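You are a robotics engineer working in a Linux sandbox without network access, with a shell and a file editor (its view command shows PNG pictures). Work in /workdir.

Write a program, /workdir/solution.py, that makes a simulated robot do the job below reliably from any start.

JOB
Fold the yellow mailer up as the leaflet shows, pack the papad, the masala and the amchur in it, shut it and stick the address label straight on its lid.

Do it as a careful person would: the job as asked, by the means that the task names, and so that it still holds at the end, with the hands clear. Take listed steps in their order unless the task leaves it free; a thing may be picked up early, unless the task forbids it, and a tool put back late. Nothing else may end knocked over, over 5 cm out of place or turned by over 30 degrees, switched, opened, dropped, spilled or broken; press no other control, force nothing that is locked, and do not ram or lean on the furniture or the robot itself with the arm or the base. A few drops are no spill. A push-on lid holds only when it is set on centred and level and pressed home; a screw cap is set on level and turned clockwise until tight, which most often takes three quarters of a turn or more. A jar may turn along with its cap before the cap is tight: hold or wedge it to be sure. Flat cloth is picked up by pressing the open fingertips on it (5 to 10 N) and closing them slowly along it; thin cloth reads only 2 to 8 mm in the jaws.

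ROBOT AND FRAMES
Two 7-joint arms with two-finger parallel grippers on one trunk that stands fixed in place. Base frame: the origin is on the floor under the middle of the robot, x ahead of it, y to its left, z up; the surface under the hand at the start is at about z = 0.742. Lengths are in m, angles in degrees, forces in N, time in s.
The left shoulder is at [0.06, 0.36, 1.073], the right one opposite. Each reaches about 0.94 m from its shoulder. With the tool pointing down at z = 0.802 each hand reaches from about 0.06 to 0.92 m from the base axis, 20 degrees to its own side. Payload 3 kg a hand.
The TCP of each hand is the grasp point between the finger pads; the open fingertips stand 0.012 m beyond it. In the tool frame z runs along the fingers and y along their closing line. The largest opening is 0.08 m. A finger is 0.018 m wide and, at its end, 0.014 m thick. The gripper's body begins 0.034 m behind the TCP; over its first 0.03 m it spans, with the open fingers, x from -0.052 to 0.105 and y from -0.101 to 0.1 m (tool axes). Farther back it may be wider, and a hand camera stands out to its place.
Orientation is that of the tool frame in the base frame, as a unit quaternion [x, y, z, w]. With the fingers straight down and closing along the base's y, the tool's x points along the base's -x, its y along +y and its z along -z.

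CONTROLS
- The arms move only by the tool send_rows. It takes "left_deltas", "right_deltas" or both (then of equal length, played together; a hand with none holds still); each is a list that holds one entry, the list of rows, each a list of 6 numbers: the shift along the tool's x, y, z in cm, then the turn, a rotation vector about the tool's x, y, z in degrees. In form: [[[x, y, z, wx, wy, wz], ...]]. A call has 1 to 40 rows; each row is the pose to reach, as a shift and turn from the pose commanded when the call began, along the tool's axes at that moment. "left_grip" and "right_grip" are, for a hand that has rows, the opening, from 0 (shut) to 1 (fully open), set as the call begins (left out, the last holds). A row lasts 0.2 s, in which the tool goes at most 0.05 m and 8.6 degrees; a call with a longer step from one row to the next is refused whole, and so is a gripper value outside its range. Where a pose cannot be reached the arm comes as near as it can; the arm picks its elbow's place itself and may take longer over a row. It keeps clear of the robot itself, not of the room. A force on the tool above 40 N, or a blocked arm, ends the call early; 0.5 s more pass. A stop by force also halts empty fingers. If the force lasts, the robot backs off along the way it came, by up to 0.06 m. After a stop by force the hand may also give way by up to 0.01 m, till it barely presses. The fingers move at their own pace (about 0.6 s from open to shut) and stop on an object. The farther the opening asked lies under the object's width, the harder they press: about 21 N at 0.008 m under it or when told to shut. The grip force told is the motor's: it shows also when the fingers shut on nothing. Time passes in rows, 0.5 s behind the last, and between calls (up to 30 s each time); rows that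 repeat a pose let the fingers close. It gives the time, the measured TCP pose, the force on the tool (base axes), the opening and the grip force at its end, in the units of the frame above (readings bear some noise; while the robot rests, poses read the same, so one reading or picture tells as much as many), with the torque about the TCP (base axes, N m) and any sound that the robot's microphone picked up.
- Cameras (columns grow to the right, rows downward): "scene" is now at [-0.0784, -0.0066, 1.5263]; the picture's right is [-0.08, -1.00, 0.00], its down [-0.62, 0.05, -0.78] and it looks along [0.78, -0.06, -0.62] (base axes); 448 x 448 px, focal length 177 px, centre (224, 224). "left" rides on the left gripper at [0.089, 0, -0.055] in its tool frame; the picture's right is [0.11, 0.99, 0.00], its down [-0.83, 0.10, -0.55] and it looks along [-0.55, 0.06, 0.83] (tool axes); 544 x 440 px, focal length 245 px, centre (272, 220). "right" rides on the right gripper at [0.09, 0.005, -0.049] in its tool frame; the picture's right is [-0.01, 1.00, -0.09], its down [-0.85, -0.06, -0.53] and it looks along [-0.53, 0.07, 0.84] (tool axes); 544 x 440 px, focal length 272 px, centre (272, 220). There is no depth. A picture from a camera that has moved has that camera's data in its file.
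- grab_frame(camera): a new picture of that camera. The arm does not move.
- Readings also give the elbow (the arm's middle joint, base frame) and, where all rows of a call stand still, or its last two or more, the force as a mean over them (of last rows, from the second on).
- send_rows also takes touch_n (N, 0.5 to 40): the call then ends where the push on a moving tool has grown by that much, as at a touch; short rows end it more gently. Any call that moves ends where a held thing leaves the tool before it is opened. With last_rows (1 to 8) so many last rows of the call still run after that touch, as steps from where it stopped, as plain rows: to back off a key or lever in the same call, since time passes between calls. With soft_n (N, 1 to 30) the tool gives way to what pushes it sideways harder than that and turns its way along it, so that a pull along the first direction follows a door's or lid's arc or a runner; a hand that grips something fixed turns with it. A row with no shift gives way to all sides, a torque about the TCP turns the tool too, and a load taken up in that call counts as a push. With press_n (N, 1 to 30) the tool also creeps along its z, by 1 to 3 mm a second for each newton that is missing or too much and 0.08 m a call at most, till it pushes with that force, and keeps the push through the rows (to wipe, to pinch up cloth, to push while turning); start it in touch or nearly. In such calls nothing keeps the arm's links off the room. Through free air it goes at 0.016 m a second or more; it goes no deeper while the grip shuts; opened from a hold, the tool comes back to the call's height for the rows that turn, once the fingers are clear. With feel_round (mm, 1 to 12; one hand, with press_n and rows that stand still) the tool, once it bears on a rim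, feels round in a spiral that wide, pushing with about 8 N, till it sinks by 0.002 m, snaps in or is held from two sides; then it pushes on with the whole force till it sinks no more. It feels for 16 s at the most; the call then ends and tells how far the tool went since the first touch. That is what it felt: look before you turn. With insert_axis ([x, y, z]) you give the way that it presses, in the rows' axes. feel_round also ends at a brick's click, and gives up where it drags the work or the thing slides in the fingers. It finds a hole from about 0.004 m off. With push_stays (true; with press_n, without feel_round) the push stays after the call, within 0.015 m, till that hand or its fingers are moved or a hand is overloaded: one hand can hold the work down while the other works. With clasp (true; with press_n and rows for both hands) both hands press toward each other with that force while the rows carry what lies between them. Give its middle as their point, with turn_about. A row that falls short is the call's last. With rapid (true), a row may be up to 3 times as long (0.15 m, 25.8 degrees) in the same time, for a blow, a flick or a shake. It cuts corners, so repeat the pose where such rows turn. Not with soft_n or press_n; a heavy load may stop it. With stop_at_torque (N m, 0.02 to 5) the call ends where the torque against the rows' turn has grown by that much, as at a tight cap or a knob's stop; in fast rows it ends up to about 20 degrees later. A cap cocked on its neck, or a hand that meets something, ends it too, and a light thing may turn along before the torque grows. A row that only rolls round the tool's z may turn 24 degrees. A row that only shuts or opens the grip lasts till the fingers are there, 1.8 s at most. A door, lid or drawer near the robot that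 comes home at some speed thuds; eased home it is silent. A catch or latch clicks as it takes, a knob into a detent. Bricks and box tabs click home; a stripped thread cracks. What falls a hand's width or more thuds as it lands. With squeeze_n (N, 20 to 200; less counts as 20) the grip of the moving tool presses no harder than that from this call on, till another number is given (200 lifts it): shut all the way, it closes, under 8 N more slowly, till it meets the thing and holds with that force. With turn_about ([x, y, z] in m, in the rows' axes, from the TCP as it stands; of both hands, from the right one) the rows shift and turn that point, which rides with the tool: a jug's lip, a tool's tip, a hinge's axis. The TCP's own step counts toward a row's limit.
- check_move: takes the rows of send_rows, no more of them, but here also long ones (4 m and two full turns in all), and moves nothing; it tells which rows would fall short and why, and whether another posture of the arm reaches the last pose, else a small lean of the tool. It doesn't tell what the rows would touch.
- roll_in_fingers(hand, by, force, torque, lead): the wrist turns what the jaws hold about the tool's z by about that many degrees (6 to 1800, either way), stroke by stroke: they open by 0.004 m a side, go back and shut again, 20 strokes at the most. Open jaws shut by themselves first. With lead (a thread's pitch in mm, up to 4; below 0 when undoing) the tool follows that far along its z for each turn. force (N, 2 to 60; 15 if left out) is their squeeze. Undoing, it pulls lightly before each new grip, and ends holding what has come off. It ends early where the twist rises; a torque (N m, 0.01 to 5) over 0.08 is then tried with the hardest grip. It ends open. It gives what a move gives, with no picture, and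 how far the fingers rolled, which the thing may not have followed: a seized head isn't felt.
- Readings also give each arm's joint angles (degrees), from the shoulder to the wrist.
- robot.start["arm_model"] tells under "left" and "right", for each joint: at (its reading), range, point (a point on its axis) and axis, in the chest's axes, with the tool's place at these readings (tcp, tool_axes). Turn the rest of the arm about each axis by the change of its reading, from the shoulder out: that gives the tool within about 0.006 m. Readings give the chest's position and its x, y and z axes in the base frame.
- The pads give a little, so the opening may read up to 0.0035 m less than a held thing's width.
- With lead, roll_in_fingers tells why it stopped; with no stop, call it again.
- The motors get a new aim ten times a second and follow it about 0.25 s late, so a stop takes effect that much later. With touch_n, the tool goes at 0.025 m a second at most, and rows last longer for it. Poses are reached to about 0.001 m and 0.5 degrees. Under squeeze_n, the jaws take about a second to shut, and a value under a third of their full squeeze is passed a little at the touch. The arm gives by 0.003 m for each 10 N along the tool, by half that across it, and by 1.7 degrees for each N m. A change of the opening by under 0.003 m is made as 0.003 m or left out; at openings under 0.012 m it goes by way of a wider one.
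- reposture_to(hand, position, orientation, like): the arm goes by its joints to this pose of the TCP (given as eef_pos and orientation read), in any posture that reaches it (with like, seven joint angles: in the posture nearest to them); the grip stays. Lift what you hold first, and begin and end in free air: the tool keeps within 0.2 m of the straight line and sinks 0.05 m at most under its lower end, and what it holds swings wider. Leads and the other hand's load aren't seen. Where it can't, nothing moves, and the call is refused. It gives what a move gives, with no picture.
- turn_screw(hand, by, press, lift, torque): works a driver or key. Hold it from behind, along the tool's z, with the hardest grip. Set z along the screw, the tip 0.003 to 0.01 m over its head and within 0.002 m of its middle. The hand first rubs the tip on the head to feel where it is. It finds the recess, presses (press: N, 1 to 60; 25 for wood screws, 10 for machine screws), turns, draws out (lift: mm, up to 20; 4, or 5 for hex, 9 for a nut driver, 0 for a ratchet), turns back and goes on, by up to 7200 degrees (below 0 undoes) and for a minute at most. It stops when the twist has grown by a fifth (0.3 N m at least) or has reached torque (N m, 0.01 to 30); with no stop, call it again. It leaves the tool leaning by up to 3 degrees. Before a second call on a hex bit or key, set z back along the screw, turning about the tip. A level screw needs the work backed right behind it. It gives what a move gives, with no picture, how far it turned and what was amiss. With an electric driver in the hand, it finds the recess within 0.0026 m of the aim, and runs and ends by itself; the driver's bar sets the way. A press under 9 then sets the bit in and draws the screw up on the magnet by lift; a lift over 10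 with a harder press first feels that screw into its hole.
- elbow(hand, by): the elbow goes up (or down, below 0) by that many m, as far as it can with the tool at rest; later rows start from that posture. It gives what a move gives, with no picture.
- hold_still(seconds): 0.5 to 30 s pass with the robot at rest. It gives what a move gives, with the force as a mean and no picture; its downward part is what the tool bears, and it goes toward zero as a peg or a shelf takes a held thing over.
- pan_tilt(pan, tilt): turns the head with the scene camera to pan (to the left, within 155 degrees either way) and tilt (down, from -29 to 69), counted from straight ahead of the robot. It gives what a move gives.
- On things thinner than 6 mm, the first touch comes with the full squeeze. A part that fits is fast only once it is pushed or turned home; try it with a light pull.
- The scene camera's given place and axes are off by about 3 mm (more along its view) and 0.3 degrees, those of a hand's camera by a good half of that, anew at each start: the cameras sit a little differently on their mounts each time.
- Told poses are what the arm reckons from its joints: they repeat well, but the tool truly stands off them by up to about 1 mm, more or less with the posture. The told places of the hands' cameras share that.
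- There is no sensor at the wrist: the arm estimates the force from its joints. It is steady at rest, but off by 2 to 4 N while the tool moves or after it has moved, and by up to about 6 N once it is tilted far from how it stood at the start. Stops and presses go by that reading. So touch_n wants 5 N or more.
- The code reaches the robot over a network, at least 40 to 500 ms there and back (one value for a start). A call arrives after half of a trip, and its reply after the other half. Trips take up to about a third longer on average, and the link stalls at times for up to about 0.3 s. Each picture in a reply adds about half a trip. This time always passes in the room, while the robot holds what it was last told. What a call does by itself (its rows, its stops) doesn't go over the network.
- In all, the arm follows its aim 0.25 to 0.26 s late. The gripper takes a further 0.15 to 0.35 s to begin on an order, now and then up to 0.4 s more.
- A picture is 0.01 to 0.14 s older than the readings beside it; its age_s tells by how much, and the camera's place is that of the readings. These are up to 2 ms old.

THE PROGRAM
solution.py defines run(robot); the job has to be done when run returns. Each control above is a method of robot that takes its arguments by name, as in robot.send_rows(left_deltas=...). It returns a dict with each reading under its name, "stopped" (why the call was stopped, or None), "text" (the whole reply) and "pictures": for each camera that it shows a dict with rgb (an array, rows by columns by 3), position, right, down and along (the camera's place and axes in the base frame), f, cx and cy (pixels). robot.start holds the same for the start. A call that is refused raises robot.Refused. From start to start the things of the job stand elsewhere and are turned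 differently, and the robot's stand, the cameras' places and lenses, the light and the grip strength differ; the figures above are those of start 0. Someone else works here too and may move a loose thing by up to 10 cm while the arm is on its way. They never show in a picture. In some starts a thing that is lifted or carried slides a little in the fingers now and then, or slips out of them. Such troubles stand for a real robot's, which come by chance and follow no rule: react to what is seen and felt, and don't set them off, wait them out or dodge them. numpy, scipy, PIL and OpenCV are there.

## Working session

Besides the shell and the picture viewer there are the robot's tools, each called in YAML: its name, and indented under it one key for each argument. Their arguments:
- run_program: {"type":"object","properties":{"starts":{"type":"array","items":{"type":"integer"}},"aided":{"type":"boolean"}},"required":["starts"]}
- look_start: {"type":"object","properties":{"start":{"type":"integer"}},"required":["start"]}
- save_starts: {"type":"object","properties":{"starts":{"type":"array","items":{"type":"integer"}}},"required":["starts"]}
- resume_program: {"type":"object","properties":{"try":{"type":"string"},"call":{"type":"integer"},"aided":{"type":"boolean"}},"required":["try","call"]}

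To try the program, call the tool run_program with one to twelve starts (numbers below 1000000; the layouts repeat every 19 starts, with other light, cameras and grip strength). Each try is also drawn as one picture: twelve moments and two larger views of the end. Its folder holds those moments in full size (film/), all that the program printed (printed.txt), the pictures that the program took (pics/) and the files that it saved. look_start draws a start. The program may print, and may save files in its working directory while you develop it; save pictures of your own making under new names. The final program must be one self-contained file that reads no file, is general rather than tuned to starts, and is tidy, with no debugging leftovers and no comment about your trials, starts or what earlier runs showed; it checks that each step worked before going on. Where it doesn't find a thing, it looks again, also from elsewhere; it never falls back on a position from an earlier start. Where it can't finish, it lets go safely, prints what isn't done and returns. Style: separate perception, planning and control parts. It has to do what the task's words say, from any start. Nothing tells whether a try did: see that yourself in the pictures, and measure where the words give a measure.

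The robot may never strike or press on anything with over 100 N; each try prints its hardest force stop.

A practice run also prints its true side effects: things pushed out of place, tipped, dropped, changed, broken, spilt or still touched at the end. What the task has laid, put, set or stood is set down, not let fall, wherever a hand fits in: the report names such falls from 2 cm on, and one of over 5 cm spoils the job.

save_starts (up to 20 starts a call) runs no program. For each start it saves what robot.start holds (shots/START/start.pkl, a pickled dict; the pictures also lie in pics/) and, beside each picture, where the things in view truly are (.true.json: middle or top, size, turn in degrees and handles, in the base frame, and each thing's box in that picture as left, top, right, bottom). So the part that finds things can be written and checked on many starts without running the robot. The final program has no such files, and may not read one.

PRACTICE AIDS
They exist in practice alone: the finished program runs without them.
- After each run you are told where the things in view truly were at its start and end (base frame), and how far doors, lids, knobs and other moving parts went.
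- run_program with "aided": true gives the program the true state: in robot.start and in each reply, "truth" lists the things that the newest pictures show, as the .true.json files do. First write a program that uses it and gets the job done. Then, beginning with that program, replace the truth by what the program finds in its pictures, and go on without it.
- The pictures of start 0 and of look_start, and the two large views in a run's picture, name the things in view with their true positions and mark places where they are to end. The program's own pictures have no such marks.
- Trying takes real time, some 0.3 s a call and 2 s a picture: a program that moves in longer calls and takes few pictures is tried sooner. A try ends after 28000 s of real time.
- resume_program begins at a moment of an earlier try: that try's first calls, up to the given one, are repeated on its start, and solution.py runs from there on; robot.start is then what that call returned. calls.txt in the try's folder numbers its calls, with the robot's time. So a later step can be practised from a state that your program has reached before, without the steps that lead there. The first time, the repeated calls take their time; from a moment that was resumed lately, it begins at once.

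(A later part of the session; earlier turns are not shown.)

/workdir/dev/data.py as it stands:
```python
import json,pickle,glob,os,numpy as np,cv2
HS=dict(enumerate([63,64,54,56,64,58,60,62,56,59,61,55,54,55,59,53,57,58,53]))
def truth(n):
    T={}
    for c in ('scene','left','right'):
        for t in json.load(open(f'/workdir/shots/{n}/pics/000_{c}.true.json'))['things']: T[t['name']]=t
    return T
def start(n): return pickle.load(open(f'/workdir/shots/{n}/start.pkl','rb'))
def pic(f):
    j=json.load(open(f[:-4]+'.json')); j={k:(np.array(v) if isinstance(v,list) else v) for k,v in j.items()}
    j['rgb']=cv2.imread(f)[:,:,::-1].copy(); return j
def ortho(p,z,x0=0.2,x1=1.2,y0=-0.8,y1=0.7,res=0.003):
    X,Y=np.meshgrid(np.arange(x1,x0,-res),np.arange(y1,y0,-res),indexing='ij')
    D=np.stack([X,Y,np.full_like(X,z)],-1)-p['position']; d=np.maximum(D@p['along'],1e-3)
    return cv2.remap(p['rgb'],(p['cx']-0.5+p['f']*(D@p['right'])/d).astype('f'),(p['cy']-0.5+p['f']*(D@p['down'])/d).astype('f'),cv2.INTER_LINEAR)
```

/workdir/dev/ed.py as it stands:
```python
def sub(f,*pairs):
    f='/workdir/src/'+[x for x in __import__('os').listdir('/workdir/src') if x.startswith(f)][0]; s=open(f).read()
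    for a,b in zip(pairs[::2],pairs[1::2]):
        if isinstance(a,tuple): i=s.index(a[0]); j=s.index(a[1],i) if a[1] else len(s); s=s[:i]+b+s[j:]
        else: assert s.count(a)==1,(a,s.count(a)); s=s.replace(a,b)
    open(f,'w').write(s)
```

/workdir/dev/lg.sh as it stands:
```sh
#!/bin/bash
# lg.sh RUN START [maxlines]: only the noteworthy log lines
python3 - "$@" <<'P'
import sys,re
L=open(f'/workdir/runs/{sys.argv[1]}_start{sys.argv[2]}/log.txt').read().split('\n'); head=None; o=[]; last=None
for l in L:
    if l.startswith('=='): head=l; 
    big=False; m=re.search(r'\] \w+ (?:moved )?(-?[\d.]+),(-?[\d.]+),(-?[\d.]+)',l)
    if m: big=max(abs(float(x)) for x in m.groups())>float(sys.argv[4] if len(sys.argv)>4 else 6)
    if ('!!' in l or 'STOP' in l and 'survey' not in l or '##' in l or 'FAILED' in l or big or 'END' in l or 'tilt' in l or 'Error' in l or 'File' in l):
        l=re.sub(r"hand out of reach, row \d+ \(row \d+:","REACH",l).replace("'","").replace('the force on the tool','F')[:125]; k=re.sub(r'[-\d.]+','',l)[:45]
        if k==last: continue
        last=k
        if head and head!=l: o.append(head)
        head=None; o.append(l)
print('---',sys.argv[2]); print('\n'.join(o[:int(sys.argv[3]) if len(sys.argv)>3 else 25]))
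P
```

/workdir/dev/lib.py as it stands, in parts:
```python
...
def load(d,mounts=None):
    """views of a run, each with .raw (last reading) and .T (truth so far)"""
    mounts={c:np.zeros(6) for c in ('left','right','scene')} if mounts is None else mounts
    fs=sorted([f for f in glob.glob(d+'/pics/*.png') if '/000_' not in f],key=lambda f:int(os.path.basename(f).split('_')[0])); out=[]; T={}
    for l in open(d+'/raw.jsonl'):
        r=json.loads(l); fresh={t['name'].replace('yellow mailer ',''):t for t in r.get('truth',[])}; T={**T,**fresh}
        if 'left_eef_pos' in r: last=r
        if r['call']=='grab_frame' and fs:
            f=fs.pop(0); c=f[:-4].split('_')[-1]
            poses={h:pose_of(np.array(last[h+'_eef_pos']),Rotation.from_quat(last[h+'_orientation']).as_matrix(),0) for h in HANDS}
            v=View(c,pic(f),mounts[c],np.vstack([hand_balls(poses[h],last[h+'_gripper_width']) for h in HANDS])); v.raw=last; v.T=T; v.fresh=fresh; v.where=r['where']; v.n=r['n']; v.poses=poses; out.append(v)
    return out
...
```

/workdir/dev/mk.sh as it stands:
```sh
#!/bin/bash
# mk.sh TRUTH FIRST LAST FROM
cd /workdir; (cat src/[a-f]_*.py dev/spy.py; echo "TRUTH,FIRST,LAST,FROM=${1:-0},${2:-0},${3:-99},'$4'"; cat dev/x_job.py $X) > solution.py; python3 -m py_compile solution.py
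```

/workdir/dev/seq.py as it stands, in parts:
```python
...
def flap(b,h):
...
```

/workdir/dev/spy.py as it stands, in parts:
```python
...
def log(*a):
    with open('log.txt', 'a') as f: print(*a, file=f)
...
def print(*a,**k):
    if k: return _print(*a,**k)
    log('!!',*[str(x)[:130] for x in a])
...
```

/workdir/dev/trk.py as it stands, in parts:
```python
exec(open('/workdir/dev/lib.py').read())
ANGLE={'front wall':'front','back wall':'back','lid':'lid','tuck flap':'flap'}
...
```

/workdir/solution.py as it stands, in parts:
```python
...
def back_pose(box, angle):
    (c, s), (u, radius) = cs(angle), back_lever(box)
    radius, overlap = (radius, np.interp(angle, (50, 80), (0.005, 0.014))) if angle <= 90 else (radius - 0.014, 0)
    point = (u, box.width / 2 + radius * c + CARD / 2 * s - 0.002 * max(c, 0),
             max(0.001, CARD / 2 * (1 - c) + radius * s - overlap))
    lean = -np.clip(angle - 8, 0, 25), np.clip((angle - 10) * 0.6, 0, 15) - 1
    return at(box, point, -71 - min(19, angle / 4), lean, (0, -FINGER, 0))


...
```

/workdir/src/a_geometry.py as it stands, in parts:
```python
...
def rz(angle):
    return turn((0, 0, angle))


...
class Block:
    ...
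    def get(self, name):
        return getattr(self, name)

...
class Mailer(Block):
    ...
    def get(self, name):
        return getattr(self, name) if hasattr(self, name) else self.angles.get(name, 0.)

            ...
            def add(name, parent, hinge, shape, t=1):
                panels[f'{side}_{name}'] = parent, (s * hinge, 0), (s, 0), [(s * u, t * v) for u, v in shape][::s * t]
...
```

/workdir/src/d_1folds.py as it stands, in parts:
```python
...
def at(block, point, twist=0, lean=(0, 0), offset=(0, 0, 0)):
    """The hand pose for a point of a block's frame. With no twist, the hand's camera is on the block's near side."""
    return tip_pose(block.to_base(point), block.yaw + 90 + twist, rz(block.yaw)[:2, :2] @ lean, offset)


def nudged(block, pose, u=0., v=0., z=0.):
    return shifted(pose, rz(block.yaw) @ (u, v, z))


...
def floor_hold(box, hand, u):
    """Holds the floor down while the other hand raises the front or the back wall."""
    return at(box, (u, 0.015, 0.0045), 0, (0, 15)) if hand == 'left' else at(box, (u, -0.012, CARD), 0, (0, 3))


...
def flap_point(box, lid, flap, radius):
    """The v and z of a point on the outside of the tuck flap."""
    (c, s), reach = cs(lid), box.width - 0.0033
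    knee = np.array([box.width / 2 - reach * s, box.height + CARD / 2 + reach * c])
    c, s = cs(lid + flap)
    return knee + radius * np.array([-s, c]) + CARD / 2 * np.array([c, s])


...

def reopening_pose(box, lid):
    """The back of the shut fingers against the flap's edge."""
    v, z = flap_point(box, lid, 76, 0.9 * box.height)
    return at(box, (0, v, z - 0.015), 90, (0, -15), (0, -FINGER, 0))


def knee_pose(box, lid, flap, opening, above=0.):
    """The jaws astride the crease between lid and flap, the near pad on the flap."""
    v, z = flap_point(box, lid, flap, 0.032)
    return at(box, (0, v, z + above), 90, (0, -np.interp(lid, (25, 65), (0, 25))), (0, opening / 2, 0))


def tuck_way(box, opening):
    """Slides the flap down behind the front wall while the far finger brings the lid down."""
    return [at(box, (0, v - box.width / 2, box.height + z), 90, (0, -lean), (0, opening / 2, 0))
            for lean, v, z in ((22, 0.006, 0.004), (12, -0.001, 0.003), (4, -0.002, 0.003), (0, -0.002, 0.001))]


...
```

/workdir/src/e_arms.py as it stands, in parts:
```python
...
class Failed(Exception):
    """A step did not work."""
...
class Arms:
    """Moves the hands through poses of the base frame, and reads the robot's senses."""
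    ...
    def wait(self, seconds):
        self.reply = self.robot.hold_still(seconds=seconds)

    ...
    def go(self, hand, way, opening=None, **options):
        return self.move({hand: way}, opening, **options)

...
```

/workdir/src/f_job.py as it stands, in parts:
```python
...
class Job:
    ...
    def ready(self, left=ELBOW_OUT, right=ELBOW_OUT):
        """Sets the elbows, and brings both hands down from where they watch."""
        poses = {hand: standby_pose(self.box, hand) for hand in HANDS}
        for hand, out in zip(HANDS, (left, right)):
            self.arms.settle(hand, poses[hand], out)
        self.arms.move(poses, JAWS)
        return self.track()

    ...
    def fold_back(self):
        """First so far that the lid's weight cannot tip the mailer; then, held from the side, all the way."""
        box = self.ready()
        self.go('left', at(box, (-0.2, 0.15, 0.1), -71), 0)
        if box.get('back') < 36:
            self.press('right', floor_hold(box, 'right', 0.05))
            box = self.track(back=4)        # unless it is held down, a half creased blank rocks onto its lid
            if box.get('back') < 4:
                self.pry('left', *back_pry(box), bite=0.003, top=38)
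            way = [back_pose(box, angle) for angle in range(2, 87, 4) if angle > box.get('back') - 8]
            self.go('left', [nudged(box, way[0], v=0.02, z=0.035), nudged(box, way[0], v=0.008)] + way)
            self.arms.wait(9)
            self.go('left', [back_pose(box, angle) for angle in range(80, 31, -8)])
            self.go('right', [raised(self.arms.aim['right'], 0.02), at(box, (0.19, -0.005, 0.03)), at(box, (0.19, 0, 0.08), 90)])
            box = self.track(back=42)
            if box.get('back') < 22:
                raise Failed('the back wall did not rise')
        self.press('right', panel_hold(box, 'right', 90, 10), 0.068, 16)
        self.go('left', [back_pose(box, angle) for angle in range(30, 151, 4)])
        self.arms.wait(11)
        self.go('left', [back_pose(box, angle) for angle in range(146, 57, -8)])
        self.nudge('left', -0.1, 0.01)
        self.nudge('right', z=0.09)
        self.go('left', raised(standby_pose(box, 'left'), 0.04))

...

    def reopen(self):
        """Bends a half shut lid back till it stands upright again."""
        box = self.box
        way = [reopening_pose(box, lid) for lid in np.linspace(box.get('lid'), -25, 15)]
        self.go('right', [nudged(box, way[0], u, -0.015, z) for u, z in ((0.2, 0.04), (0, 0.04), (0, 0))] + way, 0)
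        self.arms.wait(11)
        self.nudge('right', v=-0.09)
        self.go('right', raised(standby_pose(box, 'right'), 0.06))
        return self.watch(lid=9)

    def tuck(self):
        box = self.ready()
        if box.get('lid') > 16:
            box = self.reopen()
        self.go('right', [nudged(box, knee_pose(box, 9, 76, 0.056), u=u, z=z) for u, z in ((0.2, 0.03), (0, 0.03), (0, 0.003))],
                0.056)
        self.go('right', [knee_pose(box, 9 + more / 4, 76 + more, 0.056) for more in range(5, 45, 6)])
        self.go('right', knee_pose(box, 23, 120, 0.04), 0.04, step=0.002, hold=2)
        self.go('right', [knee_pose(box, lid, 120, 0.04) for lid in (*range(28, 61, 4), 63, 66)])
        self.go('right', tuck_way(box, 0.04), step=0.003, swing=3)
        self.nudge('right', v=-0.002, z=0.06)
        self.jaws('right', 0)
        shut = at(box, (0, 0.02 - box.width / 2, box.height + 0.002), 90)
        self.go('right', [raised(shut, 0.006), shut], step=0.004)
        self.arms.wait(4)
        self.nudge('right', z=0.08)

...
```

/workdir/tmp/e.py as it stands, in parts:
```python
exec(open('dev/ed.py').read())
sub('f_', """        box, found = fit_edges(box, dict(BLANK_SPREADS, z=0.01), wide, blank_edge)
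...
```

```bash
cd /workdir && python3 - <<'E'
exec(open('dev/ed.py').read())
sub('f_',"floor_hold(box, 'right', 0.05))","floor_hold(box, 'right', box.length / 2 - 0.035))",
("    def reopen(self):","        self.go('right', tuck_way("),
'''    def tuck(self):
        box = self.ready()
        (first, *bending), (pinch, *lowering) = knee_ways(box, 0.056, 0.04)
        self.go('right', [nudged(box, first, u=u, z=z) for u, z in ((0.2, 0.03), (0, 0.03), (0, 0.003))], 0.056)
        self.go('right', bending)
        self.go('right', pinch, 0.04, step=0.002, hold=2)
        self.go('right', lowering)
''')
sub('d_1',("def reopening_pose(","def tuck_way("),'''def knee_pose(box, lid, flap, opening):
    """The jaws astride the crease between lid and flap, the near pad on the flap."""
    v, z = flap_point(box, lid, flap, 0.032)
    return at(box, (0, v, z), 90, (0, -np.interp(lid, (25, 65), (0, 25))), (0, opening / 2, 0))


def knee_ways(box, wide, narrow):
    """From where lid and flap rest: bends the flap under with wide jaws, then lowers the lid with narrow ones."""
    rest = box.get('lid'), np.clip(box.get('flap') - 3, 58, 77)
    bent = np.interp(rest[0], (9, 53), (19, 55))
    return ([knee_pose(box, *angles, wide) for angles in np.linspace(rest, (bent, 117), 8)],
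            [knee_pose(box, lid, 120, narrow) for lid in np.linspace(bent + 4, 66, 12)])


''')
E
cat > tmp/x1.py <<'E'
_go=Arms.go; DONE=set()
def go_(s,hand,way,*a,**k):
    name=sys._getframe(1).f_code.co_name; n=len(np.atleast_2d(way)); r=int(abs(s.robot.start['left_eef_pos'][1])*1e4)
    if name=='tuck' and name not in DONE and n==11:
        DONE.add(name); m=11-2*(r%3); log('## cut at',m); _go(s,hand,way[:m],*a,**k); s.wait(5); raise Failed('test')
    return _go(s,hand,way,*a,**k)
Arms.go=go_
E
X=tmp/x1.py dev/mk.sh 0 0 99
```

```text
(no output)
```

run_program:
  starts: [4,43,36,26]
  aided: true

```text
start 4: the program ran to its end; ended at 1311 s after 601 calls; force stops 1, the hardest at 43 N; side effects: none; picture: runs/078_start4/film.png
truly, at the start (base frame, m): yellow mailer middle [0.449, -0.037, 0.738], turned -79.0 degrees; papad middle [0.577, 0.329, 0.745], turned -80.0 degrees; yellow mailer inside top [0.454, -0.036, 0.739], turned -79.0 degrees; masala middle [0.659, 0.22, 0.747], turned -43.0 degrees; amchur middle [0.477, 0.308, 0.747], turned 34.0 degrees; address label middle [0.526, -0.348, 0.812], turned -70.0 degrees; yellow mailer right outer wall middle [0.474, -0.163, 0.738], turned to -0.0 degrees (shut 90.0, open 0.0); yellow mailer right back ear middle [0.555, -0.135, 0.738], turned to 0.0 degrees (shut 90.0, open 0.0); yellow mailer right wall top middle [0.481, -0.198, 0.738], turned to -0.0 degrees (shut 90.0, open 0.0); yellow mailer right inner wall middle [0.487, -0.232, 0.738], turned to -0.0 degrees (shut 90.0, open 0.0); yellow mailer back wall middle [0.534, -0.02, 0.738], turned to -0.0 degrees (shut 90.0, open 0.0); yellow mailer right front ear middle [0.389, -0.168, 0.738], turned to -0.0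 degrees (shut 90.0, open 0.0); yellow mailer right lid wing middle [0.639, -0.111, 0.738], turned to 0.0 degrees (shut 90.0, open 0.0); label feeder middle [0.569, -0.333, 0.774], turned -70.0 degrees; yellow mailer front wall middle [0.365, -0.053, 0.738], turned to -0.0 degrees (shut 90.0, open 0.0); yellow mailer lid middle [0.617, -0.004, 0.738], turned to -0.0 degrees (shut 90.0, open 0.0)
truly, at the end (base frame, m): yellow mailer middle [0.601, 0.113, 0.738], turned -71.0 degrees; papad middle [0.62, 0.061, 0.748], turned 19.0 degrees; yellow mailer inside top [0.605, 0.114, 0.739], turned -71.0 degrees; masala middle [0.584, 0.167, 0.75], turned 18.0 degrees; amchur middle [0.601, 0.112, 0.75], turned 19.0 degrees; address label middle [0.526, -0.348, 0.812], turned -70.0 degrees; yellow mailer right lid wing middle [0.625, 0.031, 0.813], turned to 89.0 degrees (shut 90.0, open 0.0); yellow mailer left lid wing middle [0.57, 0.191, 0.813], turned to 92.8 degrees (shut 90.0, open 0.0); yellow mailer right wall top middle [0.632, 0.025, 0.802], turned to 91.8 degrees (shut 90.0, open 0.0); yellow mailer left wall top middle [0.571, 0.201, 0.802], turned to 83.5 degrees (shut 90.0, open 0.0); yellow mailer tuck flap middle [0.546, 0.094, 0.85], turned to 61.7 degrees (shut 90.0, open 0.0); yellow mailer right outer wall middle [0.633, 0.021, 0.77], turned to 89.6 degrees (shut 90.0, open 0.0); yellow mailer lid middle [0.611, 0.116, 0.833], turned to 53.2 degrees (shut 90.0, open 0.0); yellow mailer left outer wall middle [0.57, 0.204, 0.77], turned to 89.6 degrees (shut 90.0, open 0.0); yellow mailer front wall middle [0.55, 0.095, 0.769], turned to 91.0 degrees (shut 90.0, open 0.0); label feeder middle [0.569, -0.333, 0.774], turned -70.0 degrees
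truly, parts that move: yellow mailer right outer wall turns from 90 (shut) to 0 (open) degrees: -0 at the start, -1.3 to 90.4 on the way, 89.6 at the end; yellow mailer right back ear turns from 90 (shut) to 0 (open) degrees: 0 at the start, -6.5 to 135.5 on the way, 89.5 at the end; yellow mailer right wall top turns from 90 (shut) to 0 (open) degrees: -0 at the start, -0.2 to 96 on the way, 91.8 at the end; yellow mailer right inner wall turns from 90 (shut) to 0 (open) degrees: -0 at the start, -0 to 109.7 on the way, 87.6 at the end; yellow mailer back wall turns from 90 (shut) to 0 (open) degrees: -0 at the start, -0 to 91.2 on the way, 91.2 at the end; yellow mailer right front ear turns from 90 (shut) to 0 (open) degrees: -0 at the start, -13.2 to 140.8 on the way, 89.5 at the end; yellow mailer right lid wing turns from 90 (shut) to 0 (open) degrees: 0 at the start, 0 to 157.4 on the way, 89 at the end; yellow mailer front wall turns from 90 (shut) to 0 (open) degrees: -0 at the start, -0 to 141.3 on the way, 91 at the end

start 43: the program ran to its end; ended at 1164 s after 589 calls; force stops 0; side effects: none; picture: runs/078_start43/film.png
truly, at the start (base frame, m): yellow mailer middle [0.464, -0.139, 0.745], turned -114.0 degrees; papad middle [0.498, 0.193, 0.752], turned -143.0 degrees; yellow mailer inside top [0.468, -0.141, 0.747], turned -114.0 degrees; masala middle [0.576, 0.148, 0.753], turned -70.0 degrees; amchur middle [0.711, 0.032, 0.754], turned 131.0 degrees; address label middle [0.599, -0.498, 0.819], turned -63.0 degrees; yellow mailer right back ear middle [0.491, -0.28, 0.745], turned to 0.0 degrees (shut 90.0, open 0.0); yellow mailer right lid wing middle [0.571, -0.304, 0.745], turned to 0.0 degrees (shut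 90.0, open 0.0); yellow mailer back wall middle [0.54, -0.173, 0.745], turned to -0.0 degrees (shut 90.0, open 0.0); yellow mailer right outer wall middle [0.413, -0.255, 0.745], turned to -0.0 degrees (shut 90.0, open 0.0); yellow mailer lid middle [0.615, -0.206, 0.745], turned to -0.0 degrees (shut 90.0, open 0.0); yellow mailer right wall top middle [0.399, -0.284, 0.745], turned to 0.0 degrees (shut 90.0, open 0.0); yellow mailer right inner wall middle [0.387, -0.313, 0.745], turned to 0.0 degrees (shut 90.0, open 0.0); yellow mailer tuck flap middle [0.686, -0.238, 0.745], turned to -0.0 degrees (shut 90.0, open 0.0); yellow mailer right front ear middle [0.341, -0.214, 0.745], turned to -0.0 degrees (shut 90.0, open 0.0); label feeder middle [0.64, -0.477, 0.781], turned -63.0 degrees
truly, at the end (base frame, m): yellow mailer middle [0.59, 0.009, 0.745], turned -73.0 degrees; papad middle [0.61, -0.05, 0.755], turned -163.0 degrees; yellow mailer inside top [0.595, 0.011, 0.747], turned -73.0 degrees; masala middle [0.576, 0.066, 0.756], turned 15.0 degrees; amchur middle [0.591, 0.007, 0.757], turned -164.0 degrees; address label middle [0.599, -0.498, 0.819], turned -63.0 degrees; yellow mailer left lid wing middle [0.563, 0.091, 0.818], turned to 90.2 degrees (shut 90.0, open 0.0); yellow mailer right lid wing middle [0.614, -0.074, 0.818], turned to 89.6 degrees (shut 90.0, open 0.0); yellow mailer left wall top middle [0.563, 0.1, 0.804], turned to 83.6 degrees (shut 90.0, open 0.0); yellow mailer right wall top middle [0.618, -0.081, 0.803], turned to 93.7 degrees (shut 90.0, open 0.0); yellow mailer tuck flap middle [0.542, -0.006, 0.85], turned to 74.4 degrees (shut 90.0, open 0.0); yellow mailer left outer wall middle [0.562, 0.103, 0.774], turned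 to 89.6 degrees (shut 90.0, open 0.0); yellow mailer lid middle [0.601, 0.013, 0.835], turned to 52.4 degrees (shut 90.0, open 0.0); yellow mailer right outer wall middle [0.619, -0.084, 0.774], turned to 89.5 degrees (shut 90.0, open 0.0); yellow mailer front wall middle [0.539, -0.007, 0.774], turned to 90.7 degrees (shut 90.0, open 0.0); mailer leaflet middle [0.896, -0.19, 0.877], turned -101.0 degrees
truly, parts that move: yellow mailer right back ear turns from 90 (shut) to 0 (open) degrees: 0 at the start, -7.6 to 134.3 on the way, 89.5 at the end; yellow mailer right lid wing turns from 90 (shut) to 0 (open) degrees: 0 at the start, 0 to 152.1 on the way, 89.6 at the end; yellow mailer back wall turns from 90 (shut) to 0 (open) degrees: -0 at the start, -0 to 91.3 on the way, 90.9 at the end; yellow mailer right outer wall turns from 90 (shut) to 0 (open) degrees: -0 at the start, -1.2 to 90.4 on the way, 89.5 at the end; yellow mailer lid turns from 90 (shut) to 0 (open) degrees: -0 at the start, -1.6 to 86.2 on the way, 52.4 at the end; yellow mailer right wall top turns from 90 (shut) to 0 (open) degrees: 0 at the start, -0.2 to 98.4 on the way, 93.7 at the end; yellow mailer right inner wall turns from 90 (shut) to 0 (open) degrees: 0 at the start, 0 to 109.4 on the way, 85.6 at the end; yellow mailer tuck flap turns from 90 (shut) to 0 (open) degrees: -0 at the start, -0 to 125.2 on the way, 74.4 at the end

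start 36: the program ran to its end; ended at 1068 s after 576 calls; force stops 1, the hardest at 40 N; side effects: none; picture: runs/078_start36/film.png
truly, at the start (base frame, m): yellow mailer middle [0.421, -0.297, 0.748], turned -85.0 degrees; papad middle [0.637, -0.011, 0.756], turned -112.0 degrees; yellow mailer inside top [0.426, -0.297, 0.749], turned -85.0 degrees; masala middle [0.548, -0.099, 0.757], turned 20.0 degrees; amchur middle [0.563, 0.06, 0.757], turned -123.0 degrees; address label middle [0.411, -0.587, 0.822], turned -130.0 degrees; yellow mailer right inner wall middle [0.437, -0.48, 0.748], turned to -0.0 degrees (shut 90.0, open 0.0); yellow mailer right wall top middle [0.435, -0.449, 0.748], turned to -0.0 degrees (shut 90.0, open 0.0); yellow mailer right back ear middle [0.513, -0.402, 0.748], turned to 0.0 degrees (shut 90.0, open 0.0); label feeder middle [0.446, -0.617, 0.784], turned -130.0 degrees; yellow mailer right outer wall middle [0.432, -0.417, 0.748], turned to -0.0 degrees (shut 90.0, open 0.0); yellow mailer right lid wing middle [0.596, -0.384, 0.748], turned to 0.0 degrees (shut 90.0, open 0.0); yellow mailer right front ear middle [0.349, -0.416, 0.748], turned to -0.0 degrees (shut 90.0, open 0.0); yellow mailer left inner wall middle [0.405, -0.114, 0.748], turned to -0.0 degrees (shut 90.0, open 0.0); yellow mailer back wall middle [0.505, -0.29, 0.748], turned to -0.0 degrees (shut 90.0, open 0.0); yellow mailer left wall top middle [0.408, -0.145, 0.748], turned to -0.0 degrees (shut 90.0, open 0.0)
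truly, at the end (base frame, m): yellow mailer middle [0.552, -0.015, 0.748], turned -84.0 degrees; papad middle [0.554, -0.072, 0.759], turned 5.0 degrees; yellow mailer inside top [0.557, -0.014, 0.749], turned -84.0 degrees; masala middle [0.543, 0.037, 0.76], turned 5.0 degrees; amchur middle [0.549, -0.016, 0.76], turned 5.0 degrees; address label middle [0.411, -0.587, 0.822], turned -130.0 degrees; yellow mailer left lid wing middle [0.544, 0.065, 0.823], turned to 91.8 degrees (shut 90.0, open 0.0); yellow mailer right lid wing middle [0.56, -0.094, 0.823], turned to 90.6 degrees (shut 90.0, open 0.0); yellow mailer tuck flap middle [0.504, -0.019, 0.858], turned to 75.8 degrees (shut 90.0, open 0.0); yellow mailer left wall top middle [0.544, 0.074, 0.806], turned to 86.2 degrees (shut 90.0, open 0.0); yellow mailer right wall top middle [0.561, -0.103, 0.805], turned to 94.3 degrees (shut 90.0, open 0.0); yellow mailer lid middle [0.565, -0.013, 0.839], turned to 49.9 degrees (shut 90.0, open 0.0); yellow mailer left outer wall middle [0.543, 0.077, 0.777], turned to 89.5 degrees (shut 90.0, open 0.0); yellow mailer right outer wall middle [0.562, -0.106, 0.777], turned to 89.5 degrees (shut 90.0, open 0.0); yellow mailer front wall middle [0.498, -0.02, 0.776], turned to 90.7 degrees (shut 90.0, open 0.0); mailer leaflet middle [0.817, -0.32, 0.879], turned -103.0 degrees
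truly, parts that move: yellow mailer right inner wall turns from 90 (shut) to 0 (open) degrees: -0 at the start, -0 to 114.4 on the way, 84.9 at the end; yellow mailer right wall top turns from 90 (shut) to 0 (open) degrees: -0 at the start, -0.2 to 94.5 on the way, 94.3 at the end; yellow mailer right back ear turns from 90 (shut) to 0 (open) degrees: 0 at the start, -6.8 to 136.9 on the way, 89.5 at the end; yellow mailer right outer wall turns from 90 (shut) to 0 (open) degrees: -0 at the start, -0.8 to 90.4 on the way, 89.5 at the end; yellow mailer right lid wing turns from 90 (shut) to 0 (open) degrees: 0 at the start, 0 to 154.8 on the way, 90.6 at the end; yellow mailer right front ear turns from 90 (shut) to 0 (open) degrees: -0 at the start, -13 to 139.1 on the way, 89.5 at the end; yellow mailer left inner wall turns from 90 (shut) to 0 (open) degrees: -0 at the start, -0 to 131 on the way, 93 at the end; yellow mailer back wall turns from 90 (shut) to 0 (open) degrees: -0 at the start, -0 to 91.3 on the way, 91.3 at the end

start 26: the program ran to its end; ended at 1176 s after 554 calls; force stops 1, the hardest at 46 N; side effects: none; picture: runs/078_start26/film.png
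truly, at the start (base frame, m): yellow mailer middle [0.618, -0.073, 0.737], turned -139.0 degrees; papad middle [0.833, 0.246, 0.745], turned -178.0 degrees; yellow mailer inside top [0.621, -0.077, 0.738], turned -139.0 degrees; masala middle [0.527, 0.329, 0.745], turned -19.0 degrees; amchur middle [0.623, 0.155, 0.745], turned -63.0 degrees; address label middle [0.811, -0.42, 0.811], turned -82.0 degrees; yellow mailer right back ear middle [0.597, -0.206, 0.737], turned to 0.0 degrees (shut 90.0, open 0.0); yellow mailer right wall top middle [0.507, -0.171, 0.737], turned to 0.0 degrees (shut 90.0, open 0.0); yellow mailer right outer wall middle [0.533, -0.148, 0.737], turned to -0.0 degrees (shut 90.0, open 0.0); yellow mailer right inner wall middle [0.482, -0.193, 0.737], turned to 0.0 degrees (shut 90.0, open 0.0); yellow mailer right lid wing middle [0.662, -0.266, 0.737], turned to -0.0 degrees (shut 90.0, open 0.0); yellow mailer back wall middle [0.676, -0.139, 0.737], turned to 0.0 degrees (shut 90.0, open 0.0); yellow mailer lid middle [0.733, -0.204, 0.737], turned to 0.0 degrees (shut 90.0, open 0.0); yellow mailer right front ear middle [0.483, -0.077, 0.737], turned to -0.0 degrees (shut 90.0, open 0.0); yellow mailer front wall middle [0.56, -0.008, 0.737], turned to -0.0 degrees (shut 90.0, open 0.0); yellow mailer left front ear middle [0.639, 0.059, 0.737], turned to -0.0 degrees (shut 90.0, open 0.0)
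truly, at the end (base frame, m): yellow mailer middle [0.567, -0.009, 0.737], turned -71.0 degrees; papad middle [0.579, -0.052, 0.748], turned -160.0 degrees; masala middle [0.55, 0.031, 0.748], turned 19.0 degrees; amchur middle [0.566, -0.012, 0.748], turned 19.0 degrees; address label middle [0.811, -0.42, 0.811], turned -82.0 degrees; yellow mailer right lid wing middle [0.587, -0.075, 0.814], turned to 93.2 degrees (shut 90.0, open 0.0); yellow mailer left lid wing middle [0.542, 0.056, 0.814], turned to 92.4 degrees (shut 90.0, open 0.0); yellow mailer tuck flap middle [0.513, -0.027, 0.852], turned to 64.3 degrees (shut 90.0, open 0.0); yellow mailer right wall top middle [0.593, -0.084, 0.799], turned to 92.8 degrees (shut 90.0, open 0.0); yellow mailer left wall top middle [0.541, 0.066, 0.799], turned to 80.4 degrees (shut 90.0, open 0.0); yellow mailer lid middle [0.578, -0.005, 0.832], turned to 52.0 degrees (shut 90.0, open 0.0); yellow mailer right outer wall middle [0.594, -0.087, 0.768], turned to 89.6 degrees (shut 90.0, open 0.0); yellow mailer left outer wall middle [0.54, 0.069, 0.768], turned to 89.6 degrees (shut 90.0, open 0.0); yellow mailer front wall middle [0.514, -0.027, 0.767], turned to 91.0 degrees (shut 90.0, open 0.0); label feeder middle [0.856, -0.414, 0.773], turned -82.0 degrees; mailer leaflet middle [0.927, -0.011, 0.868], turned -75.0 degrees
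truly, parts that move: yellow mailer right back ear turns from 90 (shut) to 0 (open) degrees: 0 at the start, -5.7 to 136.9 on the way, 89.5 at the end; yellow mailer right wall top turns from 90 (shut) to 0 (open) degrees: 0 at the start, -0.2 to 94.9 on the way, 92.8 at the end; yellow mailer right outer wall turns from 90 (shut) to 0 (open) degrees: -0 at the start, -0.7 to 90.5 on the way, 89.6 at the end; yellow mailer right inner wall turns from 90 (shut) to 0 (open) degrees: 0 at the start, 0 to 135.6 on the way, 86.5 at the end; yellow mailer right lid wing turns from 90 (shut) to 0 (open) degrees: -0 at the start, -0 to 156.8 on the way, 93.2 at the end; yellow mailer back wall turns from 90 (shut) to 0 (open) degrees: 0 at the start, 0 to 91.2 on the way, 90.9 at the end; yellow mailer lid turns from 90 (shut) to 0 (open) degrees: 0 at the start, 0 to 87.2 on the way, 52 at the end; yellow mailer right front ear turns from 90 (shut) to 0 (open) degrees: -0 at the start, -12.6 to 139 on the way, 89.5 at the end
```

```bash
cd /workdir; for s in 4 43 36 26; do dev/lg.sh 078 $s 14; sed -n '/^== 18 /,/^== 19 /p' runs/078_start$s/log.txt | grep -v '^  ' | sed -E 's/ (lr|rr|ri)=[0-9]+\/90//g' | cut -c1-110; tail -2 runs/078_start$s/log.txt; done
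```

```text
--- 4
== 1 @26 t=56 make_room
!! While trying to put the amchur aside: the amchur is no longer there
== 10 @270 t=624 roll_side
[293] STOP [go_+4, roll_side+12] in row 4 (left hand): the held thing left the tool; the commanded p
[300] STOP [go_+4, clicks+3] in row 4 (left hand): the held thing left the tool; the commanded p
[325] ## [go_+4, clicks+3] heard click
== 11 @333 t=751 roll_side
[371] STOP [go_+4, clicks+3] in row 1 (right hand): the held thing left the tool; the commanded 
[378] ## [go_+4, clicks+3] heard click
== 18 @548 t=1192 tuck
## cut at 7
!! While trying to shut the lid: test
[575] STOP [go_+4, tuck+7] in row 6 (right hand): F passed its limit at 43
!! While trying to shut the lid: stopped in row 6 (right hand): F passed its limit at 43 N (the readings are from
== 18 @548 t=1192 tuck
[553] ready 0.3,-1.0,-0.0 q0.66 li=96/90
## cut at 7
!! While trying to shut the lid: test
[566] watch -0.5,-1.1,0.6 q0.67 li=22/23 fl=77/82 li=96/90
[570] ready -0.2,-0.8,-0.1 q0.70 li=96/90
[575] STOP ['go_+4', 'tuck+7'] in row 6 (right hand): the force on the tool passed its limit at 43
!! While trying to shut the lid: stopped in row 6 (right hand): the force on the tool passed its limit at 43 N
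[583] watch 0.1,-0.6,0.3 q0.74 li=32/32 li=96/90
[587] ready 0.3,-0.6,0.1 q0.70 li=96/90
[601] watch -0.1,-0.2,-0.0 q0.79 li=53/54 lw=93/97 li=96/90
FAILED shut the lid
[601] watch -0.1,-0.2,-0.0 q0.79 li=53/54 lw=93/97 lr=84/90 li=96/90
FAILED shut the lid
--- 43
== 4 @131 t=248 fold_back
[154] fold_back -1.5,0.9,-0.5 q0.61 tilt 4 ba=6/1
!! While trying to fold up the back wall: the back wall did not rise
[162] watch -1.4,-0.4,-0.3 q0.75 tilt 4 ba=1/1 li=-1/-1 rfe=-1/3
[166] ready -2.2,-1.8,-0.3 q0.69 tilt 4
== 10 @273 t=580 roll_side
[298] STOP [go_+4, roll_side+15] in row 3 (left hand): the held thing left the tool; the commanded p
[311] ## [go_+4, clicks+3] heard click
== 18 @535 t=1053 tuck
## cut at 9
!! While trying to shut the lid: test
[545] STOP [withdraw+6] in row 5 (right hand): the held thing left the tool; the commanded 
FAILED shut the lid
== 18 @535 t=1053 tuck
[539] ready -1.2,-0.5,-0.3 q0.69 li=96/90
## cut at 9
!! While trying to shut the lid: test
[545] STOP ['withdraw+6'] in row 5 (right hand): the held thing left the tool; the commanded 
[553] watch -1.7,0.1,-0.3 q0.56 li=30/93 fl=74/83 li=96/90
[557] ready -1.2,-0.2,-0.1 q0.74 li=96/90
[571] watch -1.5,2.3,-0.0 q0.71 li=52/54 fl=60/66 li=96/90
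[575] ready -0.3,0.4,-0.2 q0.78 fl=60/65 li=96/90
[589] watch -1.6,-0.0,-0.8 q0.50 li=52/92 li=96/90
FAILED shut the lid
[589] watch -1.6,-0.0,-0.8 q0.50 li=52/92 lr=84/90 li=96/90
FAILED shut the lid
--- 36
== 2 @68 t=135 drag
[78] STOP [slide+11, drag+9] in row 17 (right hand): F passed its limit at 4
== 10 @256 t=523 roll_side
[290] ## [go_+4, clicks+3] heard click
== 12 @335 t=645 pack
[351] STOP [go_+4, pack+6] in row 4 (right hand): the held thing left the tool; the commanded 
!! While trying to pack the papad: stopped in row 4 (right hand): the held thing left the tool; the commanded pose is now the
== 18 @521 t=961 tuck
## cut at 11
[529] STOP [go_+3, tuck+6] in row 1 (right hand): the held thing left the tool; the commanded 
!! While trying to shut the lid: test
FAILED shut the lid
== 18 @521 t=961 tuck
[525] ready -0.8,-0.1,-0.4 q0.71
## cut at 11
[529] STOP ['go_+3', 'tuck+6'] in row 1 (right hand): the held thing left the tool; the commanded 
!! While trying to shut the lid: test
[539] watch -0.2,-0.7,-0.2 q0.63 li=36/89 fl=76/82
[543] ready 0.2,-0.6,-0.0 q0.76
[557] watch -0.3,-0.9,0.0 q0.65 li=48/93 fl=74/84
[562] ready 0.3,-0.4,0.2 q0.76
[576] watch -0.3,-0.6,0.2 q0.55 li=50/88
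FAILED shut the lid
[576] watch -0.3,-0.6,0.2 q0.55 li=50/88 rr=94/90
FAILED shut the lid
--- 26
== 10 @242 t=554 roll_side
[264] STOP [go_+4, roll_side+12] in row 4 (left hand): the held thing left the tool; the commanded p
[271] STOP [go_+4, clicks+3] in row 4 (left hand): the held thing left the tool; the commanded p
[290] ## [go_+4, clicks+3] heard click
== 11 @298 t=663 roll_side
[329] STOP [go_+4, clicks+3] in row 4 (right hand): the held thing left the tool; the commanded 
[331] ## [go_+4, clicks+3] heard click
== 18 @502 t=1060 tuck
## cut at 7
!! While trying to shut the lid: test
[528] STOP [go_+4, tuck+7] in row 6 (right hand): F passed its limit at 46
!! While trying to shut the lid: stopped in row 6 (right hand): F passed its limit at 46 N (the readings are from
FAILED shut the lid
== 18 @502 t=1060 tuck
[506] ready -1.0,-0.3,-0.1 q0.67 fl=77/82 li=99/90
## cut at 7
!! While trying to shut the lid: test
[519] watch -0.3,0.8,-0.4 q0.62 li=24/26 fl=77/83 li=99/90
[523] ready -0.5,-0.4,-0.1 q0.70 fl=77/82 li=99/90
[528] STOP ['go_+4', 'tuck+7'] in row 6 (right hand): the force on the tool passed its limit at 46
!! While trying to shut the lid: stopped in row 6 (right hand): the force on the tool passed its limit at 46 N
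[536] watch -0.8,0.4,0.1 q0.69 li=34/35 li=99/90
[540] ready -0.9,-0.4,-0.0 q0.73 li=99/90
[554] watch -1.0,0.1,0.2 q0.48 li=52/91 fl=64/84 li=99/90
FAILED shut the lid
[554] watch -1.0,0.1,0.2 q0.48 li=52/91 fl=64/84 lr=80/90 li=99/90
FAILED shut the lid
```

```bash
cd /workdir && python3 dev/calls.py 078_4 554 558 r | cut -c1-120; python3 dev/calls.py 078_4 571 575 r | cut -c1-120;  python3 dev/calls.py 078_43 558 566 r | cut -c1-120; python3 dev/calls.py 078_36 544 550 r | cut -c1-120; python3 dev/calls.py 074_56 491 497 r | cut -c1-120; sed -n '/^== 4 /,/^== 5 /p' runs/078_start43/log.txt | cut -c1-100 | head -6; python3 dev/calls.py 078_43 143 150 l | cut -c1-120
```

```text
L/2 96.5 W/2 54.6 H 64.5
554 go_+4 r:-0.5,33.1,176.5 F1,-1,0 w56.0/0 b=91 f=91 li=96 llw=93 lo=90 lt=84 l=10 rlw=89 rt=92 tf=77
555 go_+4 r:-0.1,24.1,145.3 F1,1,6 w56.2/1 l=18 ri=88 tf=115
556 go_+4 r:0.0,11.7,139.3 F-0,-0,5 w40.5/0 M-1,-4 t0 l=14 tf=119
557 go_+3 r:-0.9,-14.9,110.2 F-1,-1,3 w40.8/2 M0,-4 t0 l=42 tf=122
558 wait+1 r:-0.9,-15.1,110.0 F0,-1,4 w40.8/2 M0,-4 t0
L/2 96.5 W/2 54.6 H 64.5
571 go_+4 r:0.1,10.6,162.8 F-2,0,1 w56.0/0 b=91 f=91 li=96 llw=93 lo=90 lt=84 ri=88 rlw=89 rt=92 tf=77
572 go_+4 r:-0.6,10.3,134.2 F0,-1,3 w56.2/1 tf=115
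573 go_+4 r:0.4,-0.2,128.0 F2,0,3 w39.8/0 M1,6 t0 tf=110
574 go_+4 r:-0.7,-20.4,95.7 F3,2,21 w43.0/10 M0,7 t0 tf=106
575 go_+4 r:-1.1,-23.4,98.6 F3,-2,8 w40.0/1 M-0,6 t0 f=89 tf=103 STOP
L/2 97.5 W/2 54.5 H 58.2
558 go_+4 r:-0.2,-1.7,150.1 F-2,1,0 w55.7/0 b=91 f=91 li=96 llw=90 lt=84 l=30 ri=86 rlw=90 rt=94 tf=74
559 go_+4 r:0.5,3.9,121.1 F-2,2,1 w55.7/0 M-1,14 t0 l=39 tf=93
560 go_+4 r:0.4,-6.5,115.3 F-2,3,2 w40.0/0 M-1,18 t0 l=44 tf=89
561 go_+4 r:-0.0,-22.4,79.8 F-0,1,2 w40.0/1 M-1,18 t0 l=68 tf=83
562 go_+4 r:0.2,-36.8,63.9 F0,0,11 w39.2/0 M-3,12 t0 l=86 tf=56
563 go_+4 r:0.1,-38.6,120.0 F0,1,0 w39.8/0 M-2,8 t0 l=52 tf=60
564 go_+4 r:0.2,-38.6,119.7 F1,1,0 w0.0/21 M-3,5 t0 l=54
565 go_+4 r:0.4,-34.7,64.2 F1,-1,11 w0.0/21 M-3,26 t0 l=86 ro=90 tf=53
566 wait+1 r:0.4,-34.7,63.7 F0,-1,10 w0.0/21 M-3,26 t0 tf=49
L/2 91.6 W/2 55.4 H 57.8
544 go_+4 r:0.4,-10.4,141.5 F-1,-5,-1 w55.7/0 b=91 f=91 li=93 llw=92 lt=86 l=36 ri=85 rlw=91 rt=94 tf=76
545 go_+4 r:-0.3,-1.5,116.6 F-1,-5,1 w56.0/0 M-0,15 t0 l=44 tf=92
546 go_+4 r:0.0,-11.1,109.7 F-3,-5,0 w40.0/1 M-0,22 t0 l=50 tf=83
547 go_+4 r:-0.2,-22.9,80.0 F-1,-6,-0 w40.0/1 M-0,22 t0 l=69 tf=79
548 go_+4 r:-0.2,-37.9,63.6 F3,-5,13 w39.7/0 M-1,19 t0 l=86 ro=90 tf=52
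549 go_+4 r:0.5,-39.7,119.1 F-1,-4,-2 w40.0/0 M-1,18 t0 l=55 tf=61
550 go_+4 r:0.5,-39.6,119.1 F-1,-3,-2 w0.0/22 M-1,18 t0 l=52
L/2 82.2 W/2 53.2 H 53.9
491 tuck+2 r:0.3,33.1,164.1 F-1,-3,0 w56.1/0 b=91 f=91 li=98 llw=90 lt=82 l=9 ri=94 rlw=92 ro=90 rt=86 tf=74
492 tuck+4 r:-0.3,23.2,131.6 F-2,-2,2 w56.1/0 l=16 tf=114
493 tuck+5 r:-0.1,12.7,126.0 F-1,-2,3 w39.7/1 tf=118
494 tuck+6 r:-0.2,-21.2,75.0 F-1,-1,5 w40.3/2 l=62
495 tuck+7 r:-0.1,-35.8,55.9 F0,-2,4 w39.7/0 f=89 l=89 tf=90
496 tuck+8 r:0.0,-37.6,115.0 F-1,-2,-2 w39.7/0
497 tuck+9 r:0.0,-37.5,114.9 F-1,-2,-2 w0.0/25
== 4 @131 t=248 fold_back
[136] ready -1.9,0.2,0.2 q0.76
[142] fold_back -2.0,-0.3,-0.1 q0.81 ba=-0/0
  table -1.1
  edge 2.8
[154] fold_back -1.5,0.9,-0.5 q0.61 tilt 4 ba=6/1
L/2 97.5 W/2 54.5 H 58.2
143 go_+4 l:-110.6,224.2,-1.1 F-1,-4,5 w0.0/21 M-2,-0 t0 f=83
144 go_+4 l:-111.4,215.8,-1.0 F0,2,-1 w0.0/21 M-2,-0 t0
145 go_+4 l:-112.6,214.4,-0.1 F-1,6,-1 w0.0/21 M-2,-0 t0
146 go_+4 l:-113.0,184.1,88.6 F-0,5,-1 w0.0/21 M-2,-1 t0 b=28 llw=7 l=12
147 go_+4 l:-111.2,230.2,39.2 F0,-1,-1 w0.0/22 M-2,-0 t0 b=8 llw=-0 l=0
148 go_+4 l:-106.8,80.0,133.6 F0,-0,-0 w0.0/22 M-2,-0 t0 b=5 llw=1
149 wait+1 l:-106.7,79.9,133.4 F0,-1,-0 w0.0/21 M-2,-0 t0
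150 go_+4 l:-108.5,194.3,70.8 F1,-2,0 w0.0/21 M-2,-0 t0 l=-2
```

```bash
cd /workdir && for f in runs/07[2-8]_*/log.txt; do sed -n '/^== 4 /,/^== 5 /p' $f | grep -m1 edge | tr -d '\n edg'; echo -n ' '; done; echo; for f in runs/07[2-8]_*/log.txt; do sed -n '/^== 3 /,/^== 4 /p' $f | grep -m1 edge | tr -d '\n edg'; echo -n ' '; done; echo; python3 - <<'E'
exec(open('/workdir/dev/lib.py').read())
for d in sorted(glob.glob('/workdir/runs/07[2-8]_start*')):
    try: R=[json.loads(l) for l in open(d+'/raw.jsonl')]
    except Exception: continue
    o=[]; m0=None
    for r in R:
        w=[x for x in r['where'] if not x.startswith('go_')]
        if w and w[0].startswith('tuck') and len(o)<4:
            T={t['name'].replace('yellow mailer ',''):t for t in r.get('truth',[])}
            m=T.get('yellow mailer'); m0=m0 or m
            dv=round((np.array(m['centre'])-m0['centre'])@rz(m0['yaw'])[:,1]*1000) if m else '?'
            o.append(f"{dv}:{round(T['lid']['now']) if 'lid' in T else '?'}/{round(T['tuck flap']['now']) if 'tuck flap' in T else '?'}")
    if o: print(d.split('/')[-1].replace('start',''),*o,end=' | ')
E
```

```text
2.7 2.7 2.4 -0.3 2.2  2.6 2.4 1.9 1.8 0.6  2.4 0.4  1.7 2.0  2.5 0.5 0.6 0.6 0.6 1.8 1.8 0.5 1.9 0.3 0.6 0.6 2.3 2.2 0.7 2.1 0.7 0.5   3.1 2.4 2.2 0.6 3.2 0.4 2.5 2.0 2.8 
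-0.4 -0.4 -0.7 0.2 0.5  -0.5 -0.5 0.4 -0.2 -0.3  -0.3 -0.1  0.2 0.3  -0.7 -0.5 0.3 -0.0 0.2 -0.2 0.2 -0.4 -0.2 0.1 -0.1 -0.1 -0.3 -0.2 0.2 -0.7 -0.7 0.2   -0.1 0.2 -0.7 -0.1 -0.0 -0.1 -0.8 0.0 0.1 
072_13 ?:6/82 ?:16/118 ?:14/118 ?:62/118 | 072_2 0:8/75 0:16/115 0:14/117 2:62/118 | 072_25 0:4/78 0:11/115 0:13/118 0:60/121 | 072_26 ?:11/77 ?:18/116 ?:17/117 ?:63/118 | 072_27 0:10/74 0:19/114 0:17/116 3:64/115 | 072_31 0:6/75 0:16/115 -1:14/119 1:62/117 | 072_33 0:6/76 0:15/114 0:14/117 2:62/117 | 072_35 0:11/74 0:20/114 0:17/115 1:63/115 | 072_37 0:8/74 0:17/115 0:16/117 1:62/116 | 073_21 0:6/75 0:15/114 0:14/117 2:62/115 | 073_22 0:9/75 0:17/115 -1:14/118 0:61/120 | 073_29 0:10/75 0:18/115 0:16/117 2:63/116 | 073_30 0:9/74 0:18/114 0:16/116 2:62/115 | 073_36 0:6/75 0:15/115 0:14/117 1:62/118 | 073_41 0:8/74 0:16/113 0:15/116 2:61/116 | 073_7 0:10/76 0:19/115 0:17/117 1:63/117 | 074_28 ?:10/76 ?:18/116 ?:16/117 ?:63/118 | 074_32 0:8/83 0:18/121 0:15/119 2:62/117 | 074_34 0:12/75 0:19/115 1:16/116 1:63/117 | 074_38 0:9/77 0:17/114 0:15/116 2:62/116 | 074_39 0:10/76 0:18/114 0:16/116 2:63/115 | 074_4 0:8/77 0:17/115 0:15/118 2:63/116 | 074_44 0:3/79 0:11/114 0:13/118 1:62/119 | 074_46 0:11/72 0:19/114 0:17/116 2:62/116 | 074_50 0:7/75 0:15/114 0:14/117 3:63/116 | 074_54 0:10/76 0:18/116 0:16/118 1:63/119 | 074_56 ?:9/74 ?:16/114 ?:15/118 ?:62/118 | 077_21 0:7/74 0:16/114 0:14/117 1:55/118 | 077_30 0:10/74 0:18/114 0:16/116 0:45/117 | 077_36 0:10/75 0:18/116 0:16/117 2:63/118 | 077_4 0:9/77 0:18/115 0:15/117 0:46/118 | 077_43 0:8/74 0:16/113 0:16/116 1:55/118 | 078_26 0:11/77 0:19/116 0:17/117 0:44/119 | 078_36 0:9/76 0:17/115 -1:17/124 -1:15/118 | 078_4 0:10/77 0:18/115 -3:14/119 -3:42/122 | 078_43 0:6/74 0:17/114 0:15/117 1:52/118 | 
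```

```bash
cd /workdir && python3 - <<'E'
exec(open('dev/ed.py').read())
sub('d_1',"CARD / 2 * s - 0.002 * max(c, 0),","CARD / 2 * s - 0.0035 * max(c, 0) ** 2,",
"    rest = box.get('lid'), np.clip(box.get('flap') - 3, 58, 77)\n","    rest = max(box.get('lid') - 2, 9), min(box.get('flap'), 76)\n")
E
cat src/[a-z]_*.py > solution.py; python3 -m py_compile solution.py; python3 -m pyflakes solution.py 2>&1 | head; wc solution.py
```

```text
python3.13: No module named pyflakes
  2195  13639 110021 solution.py
```

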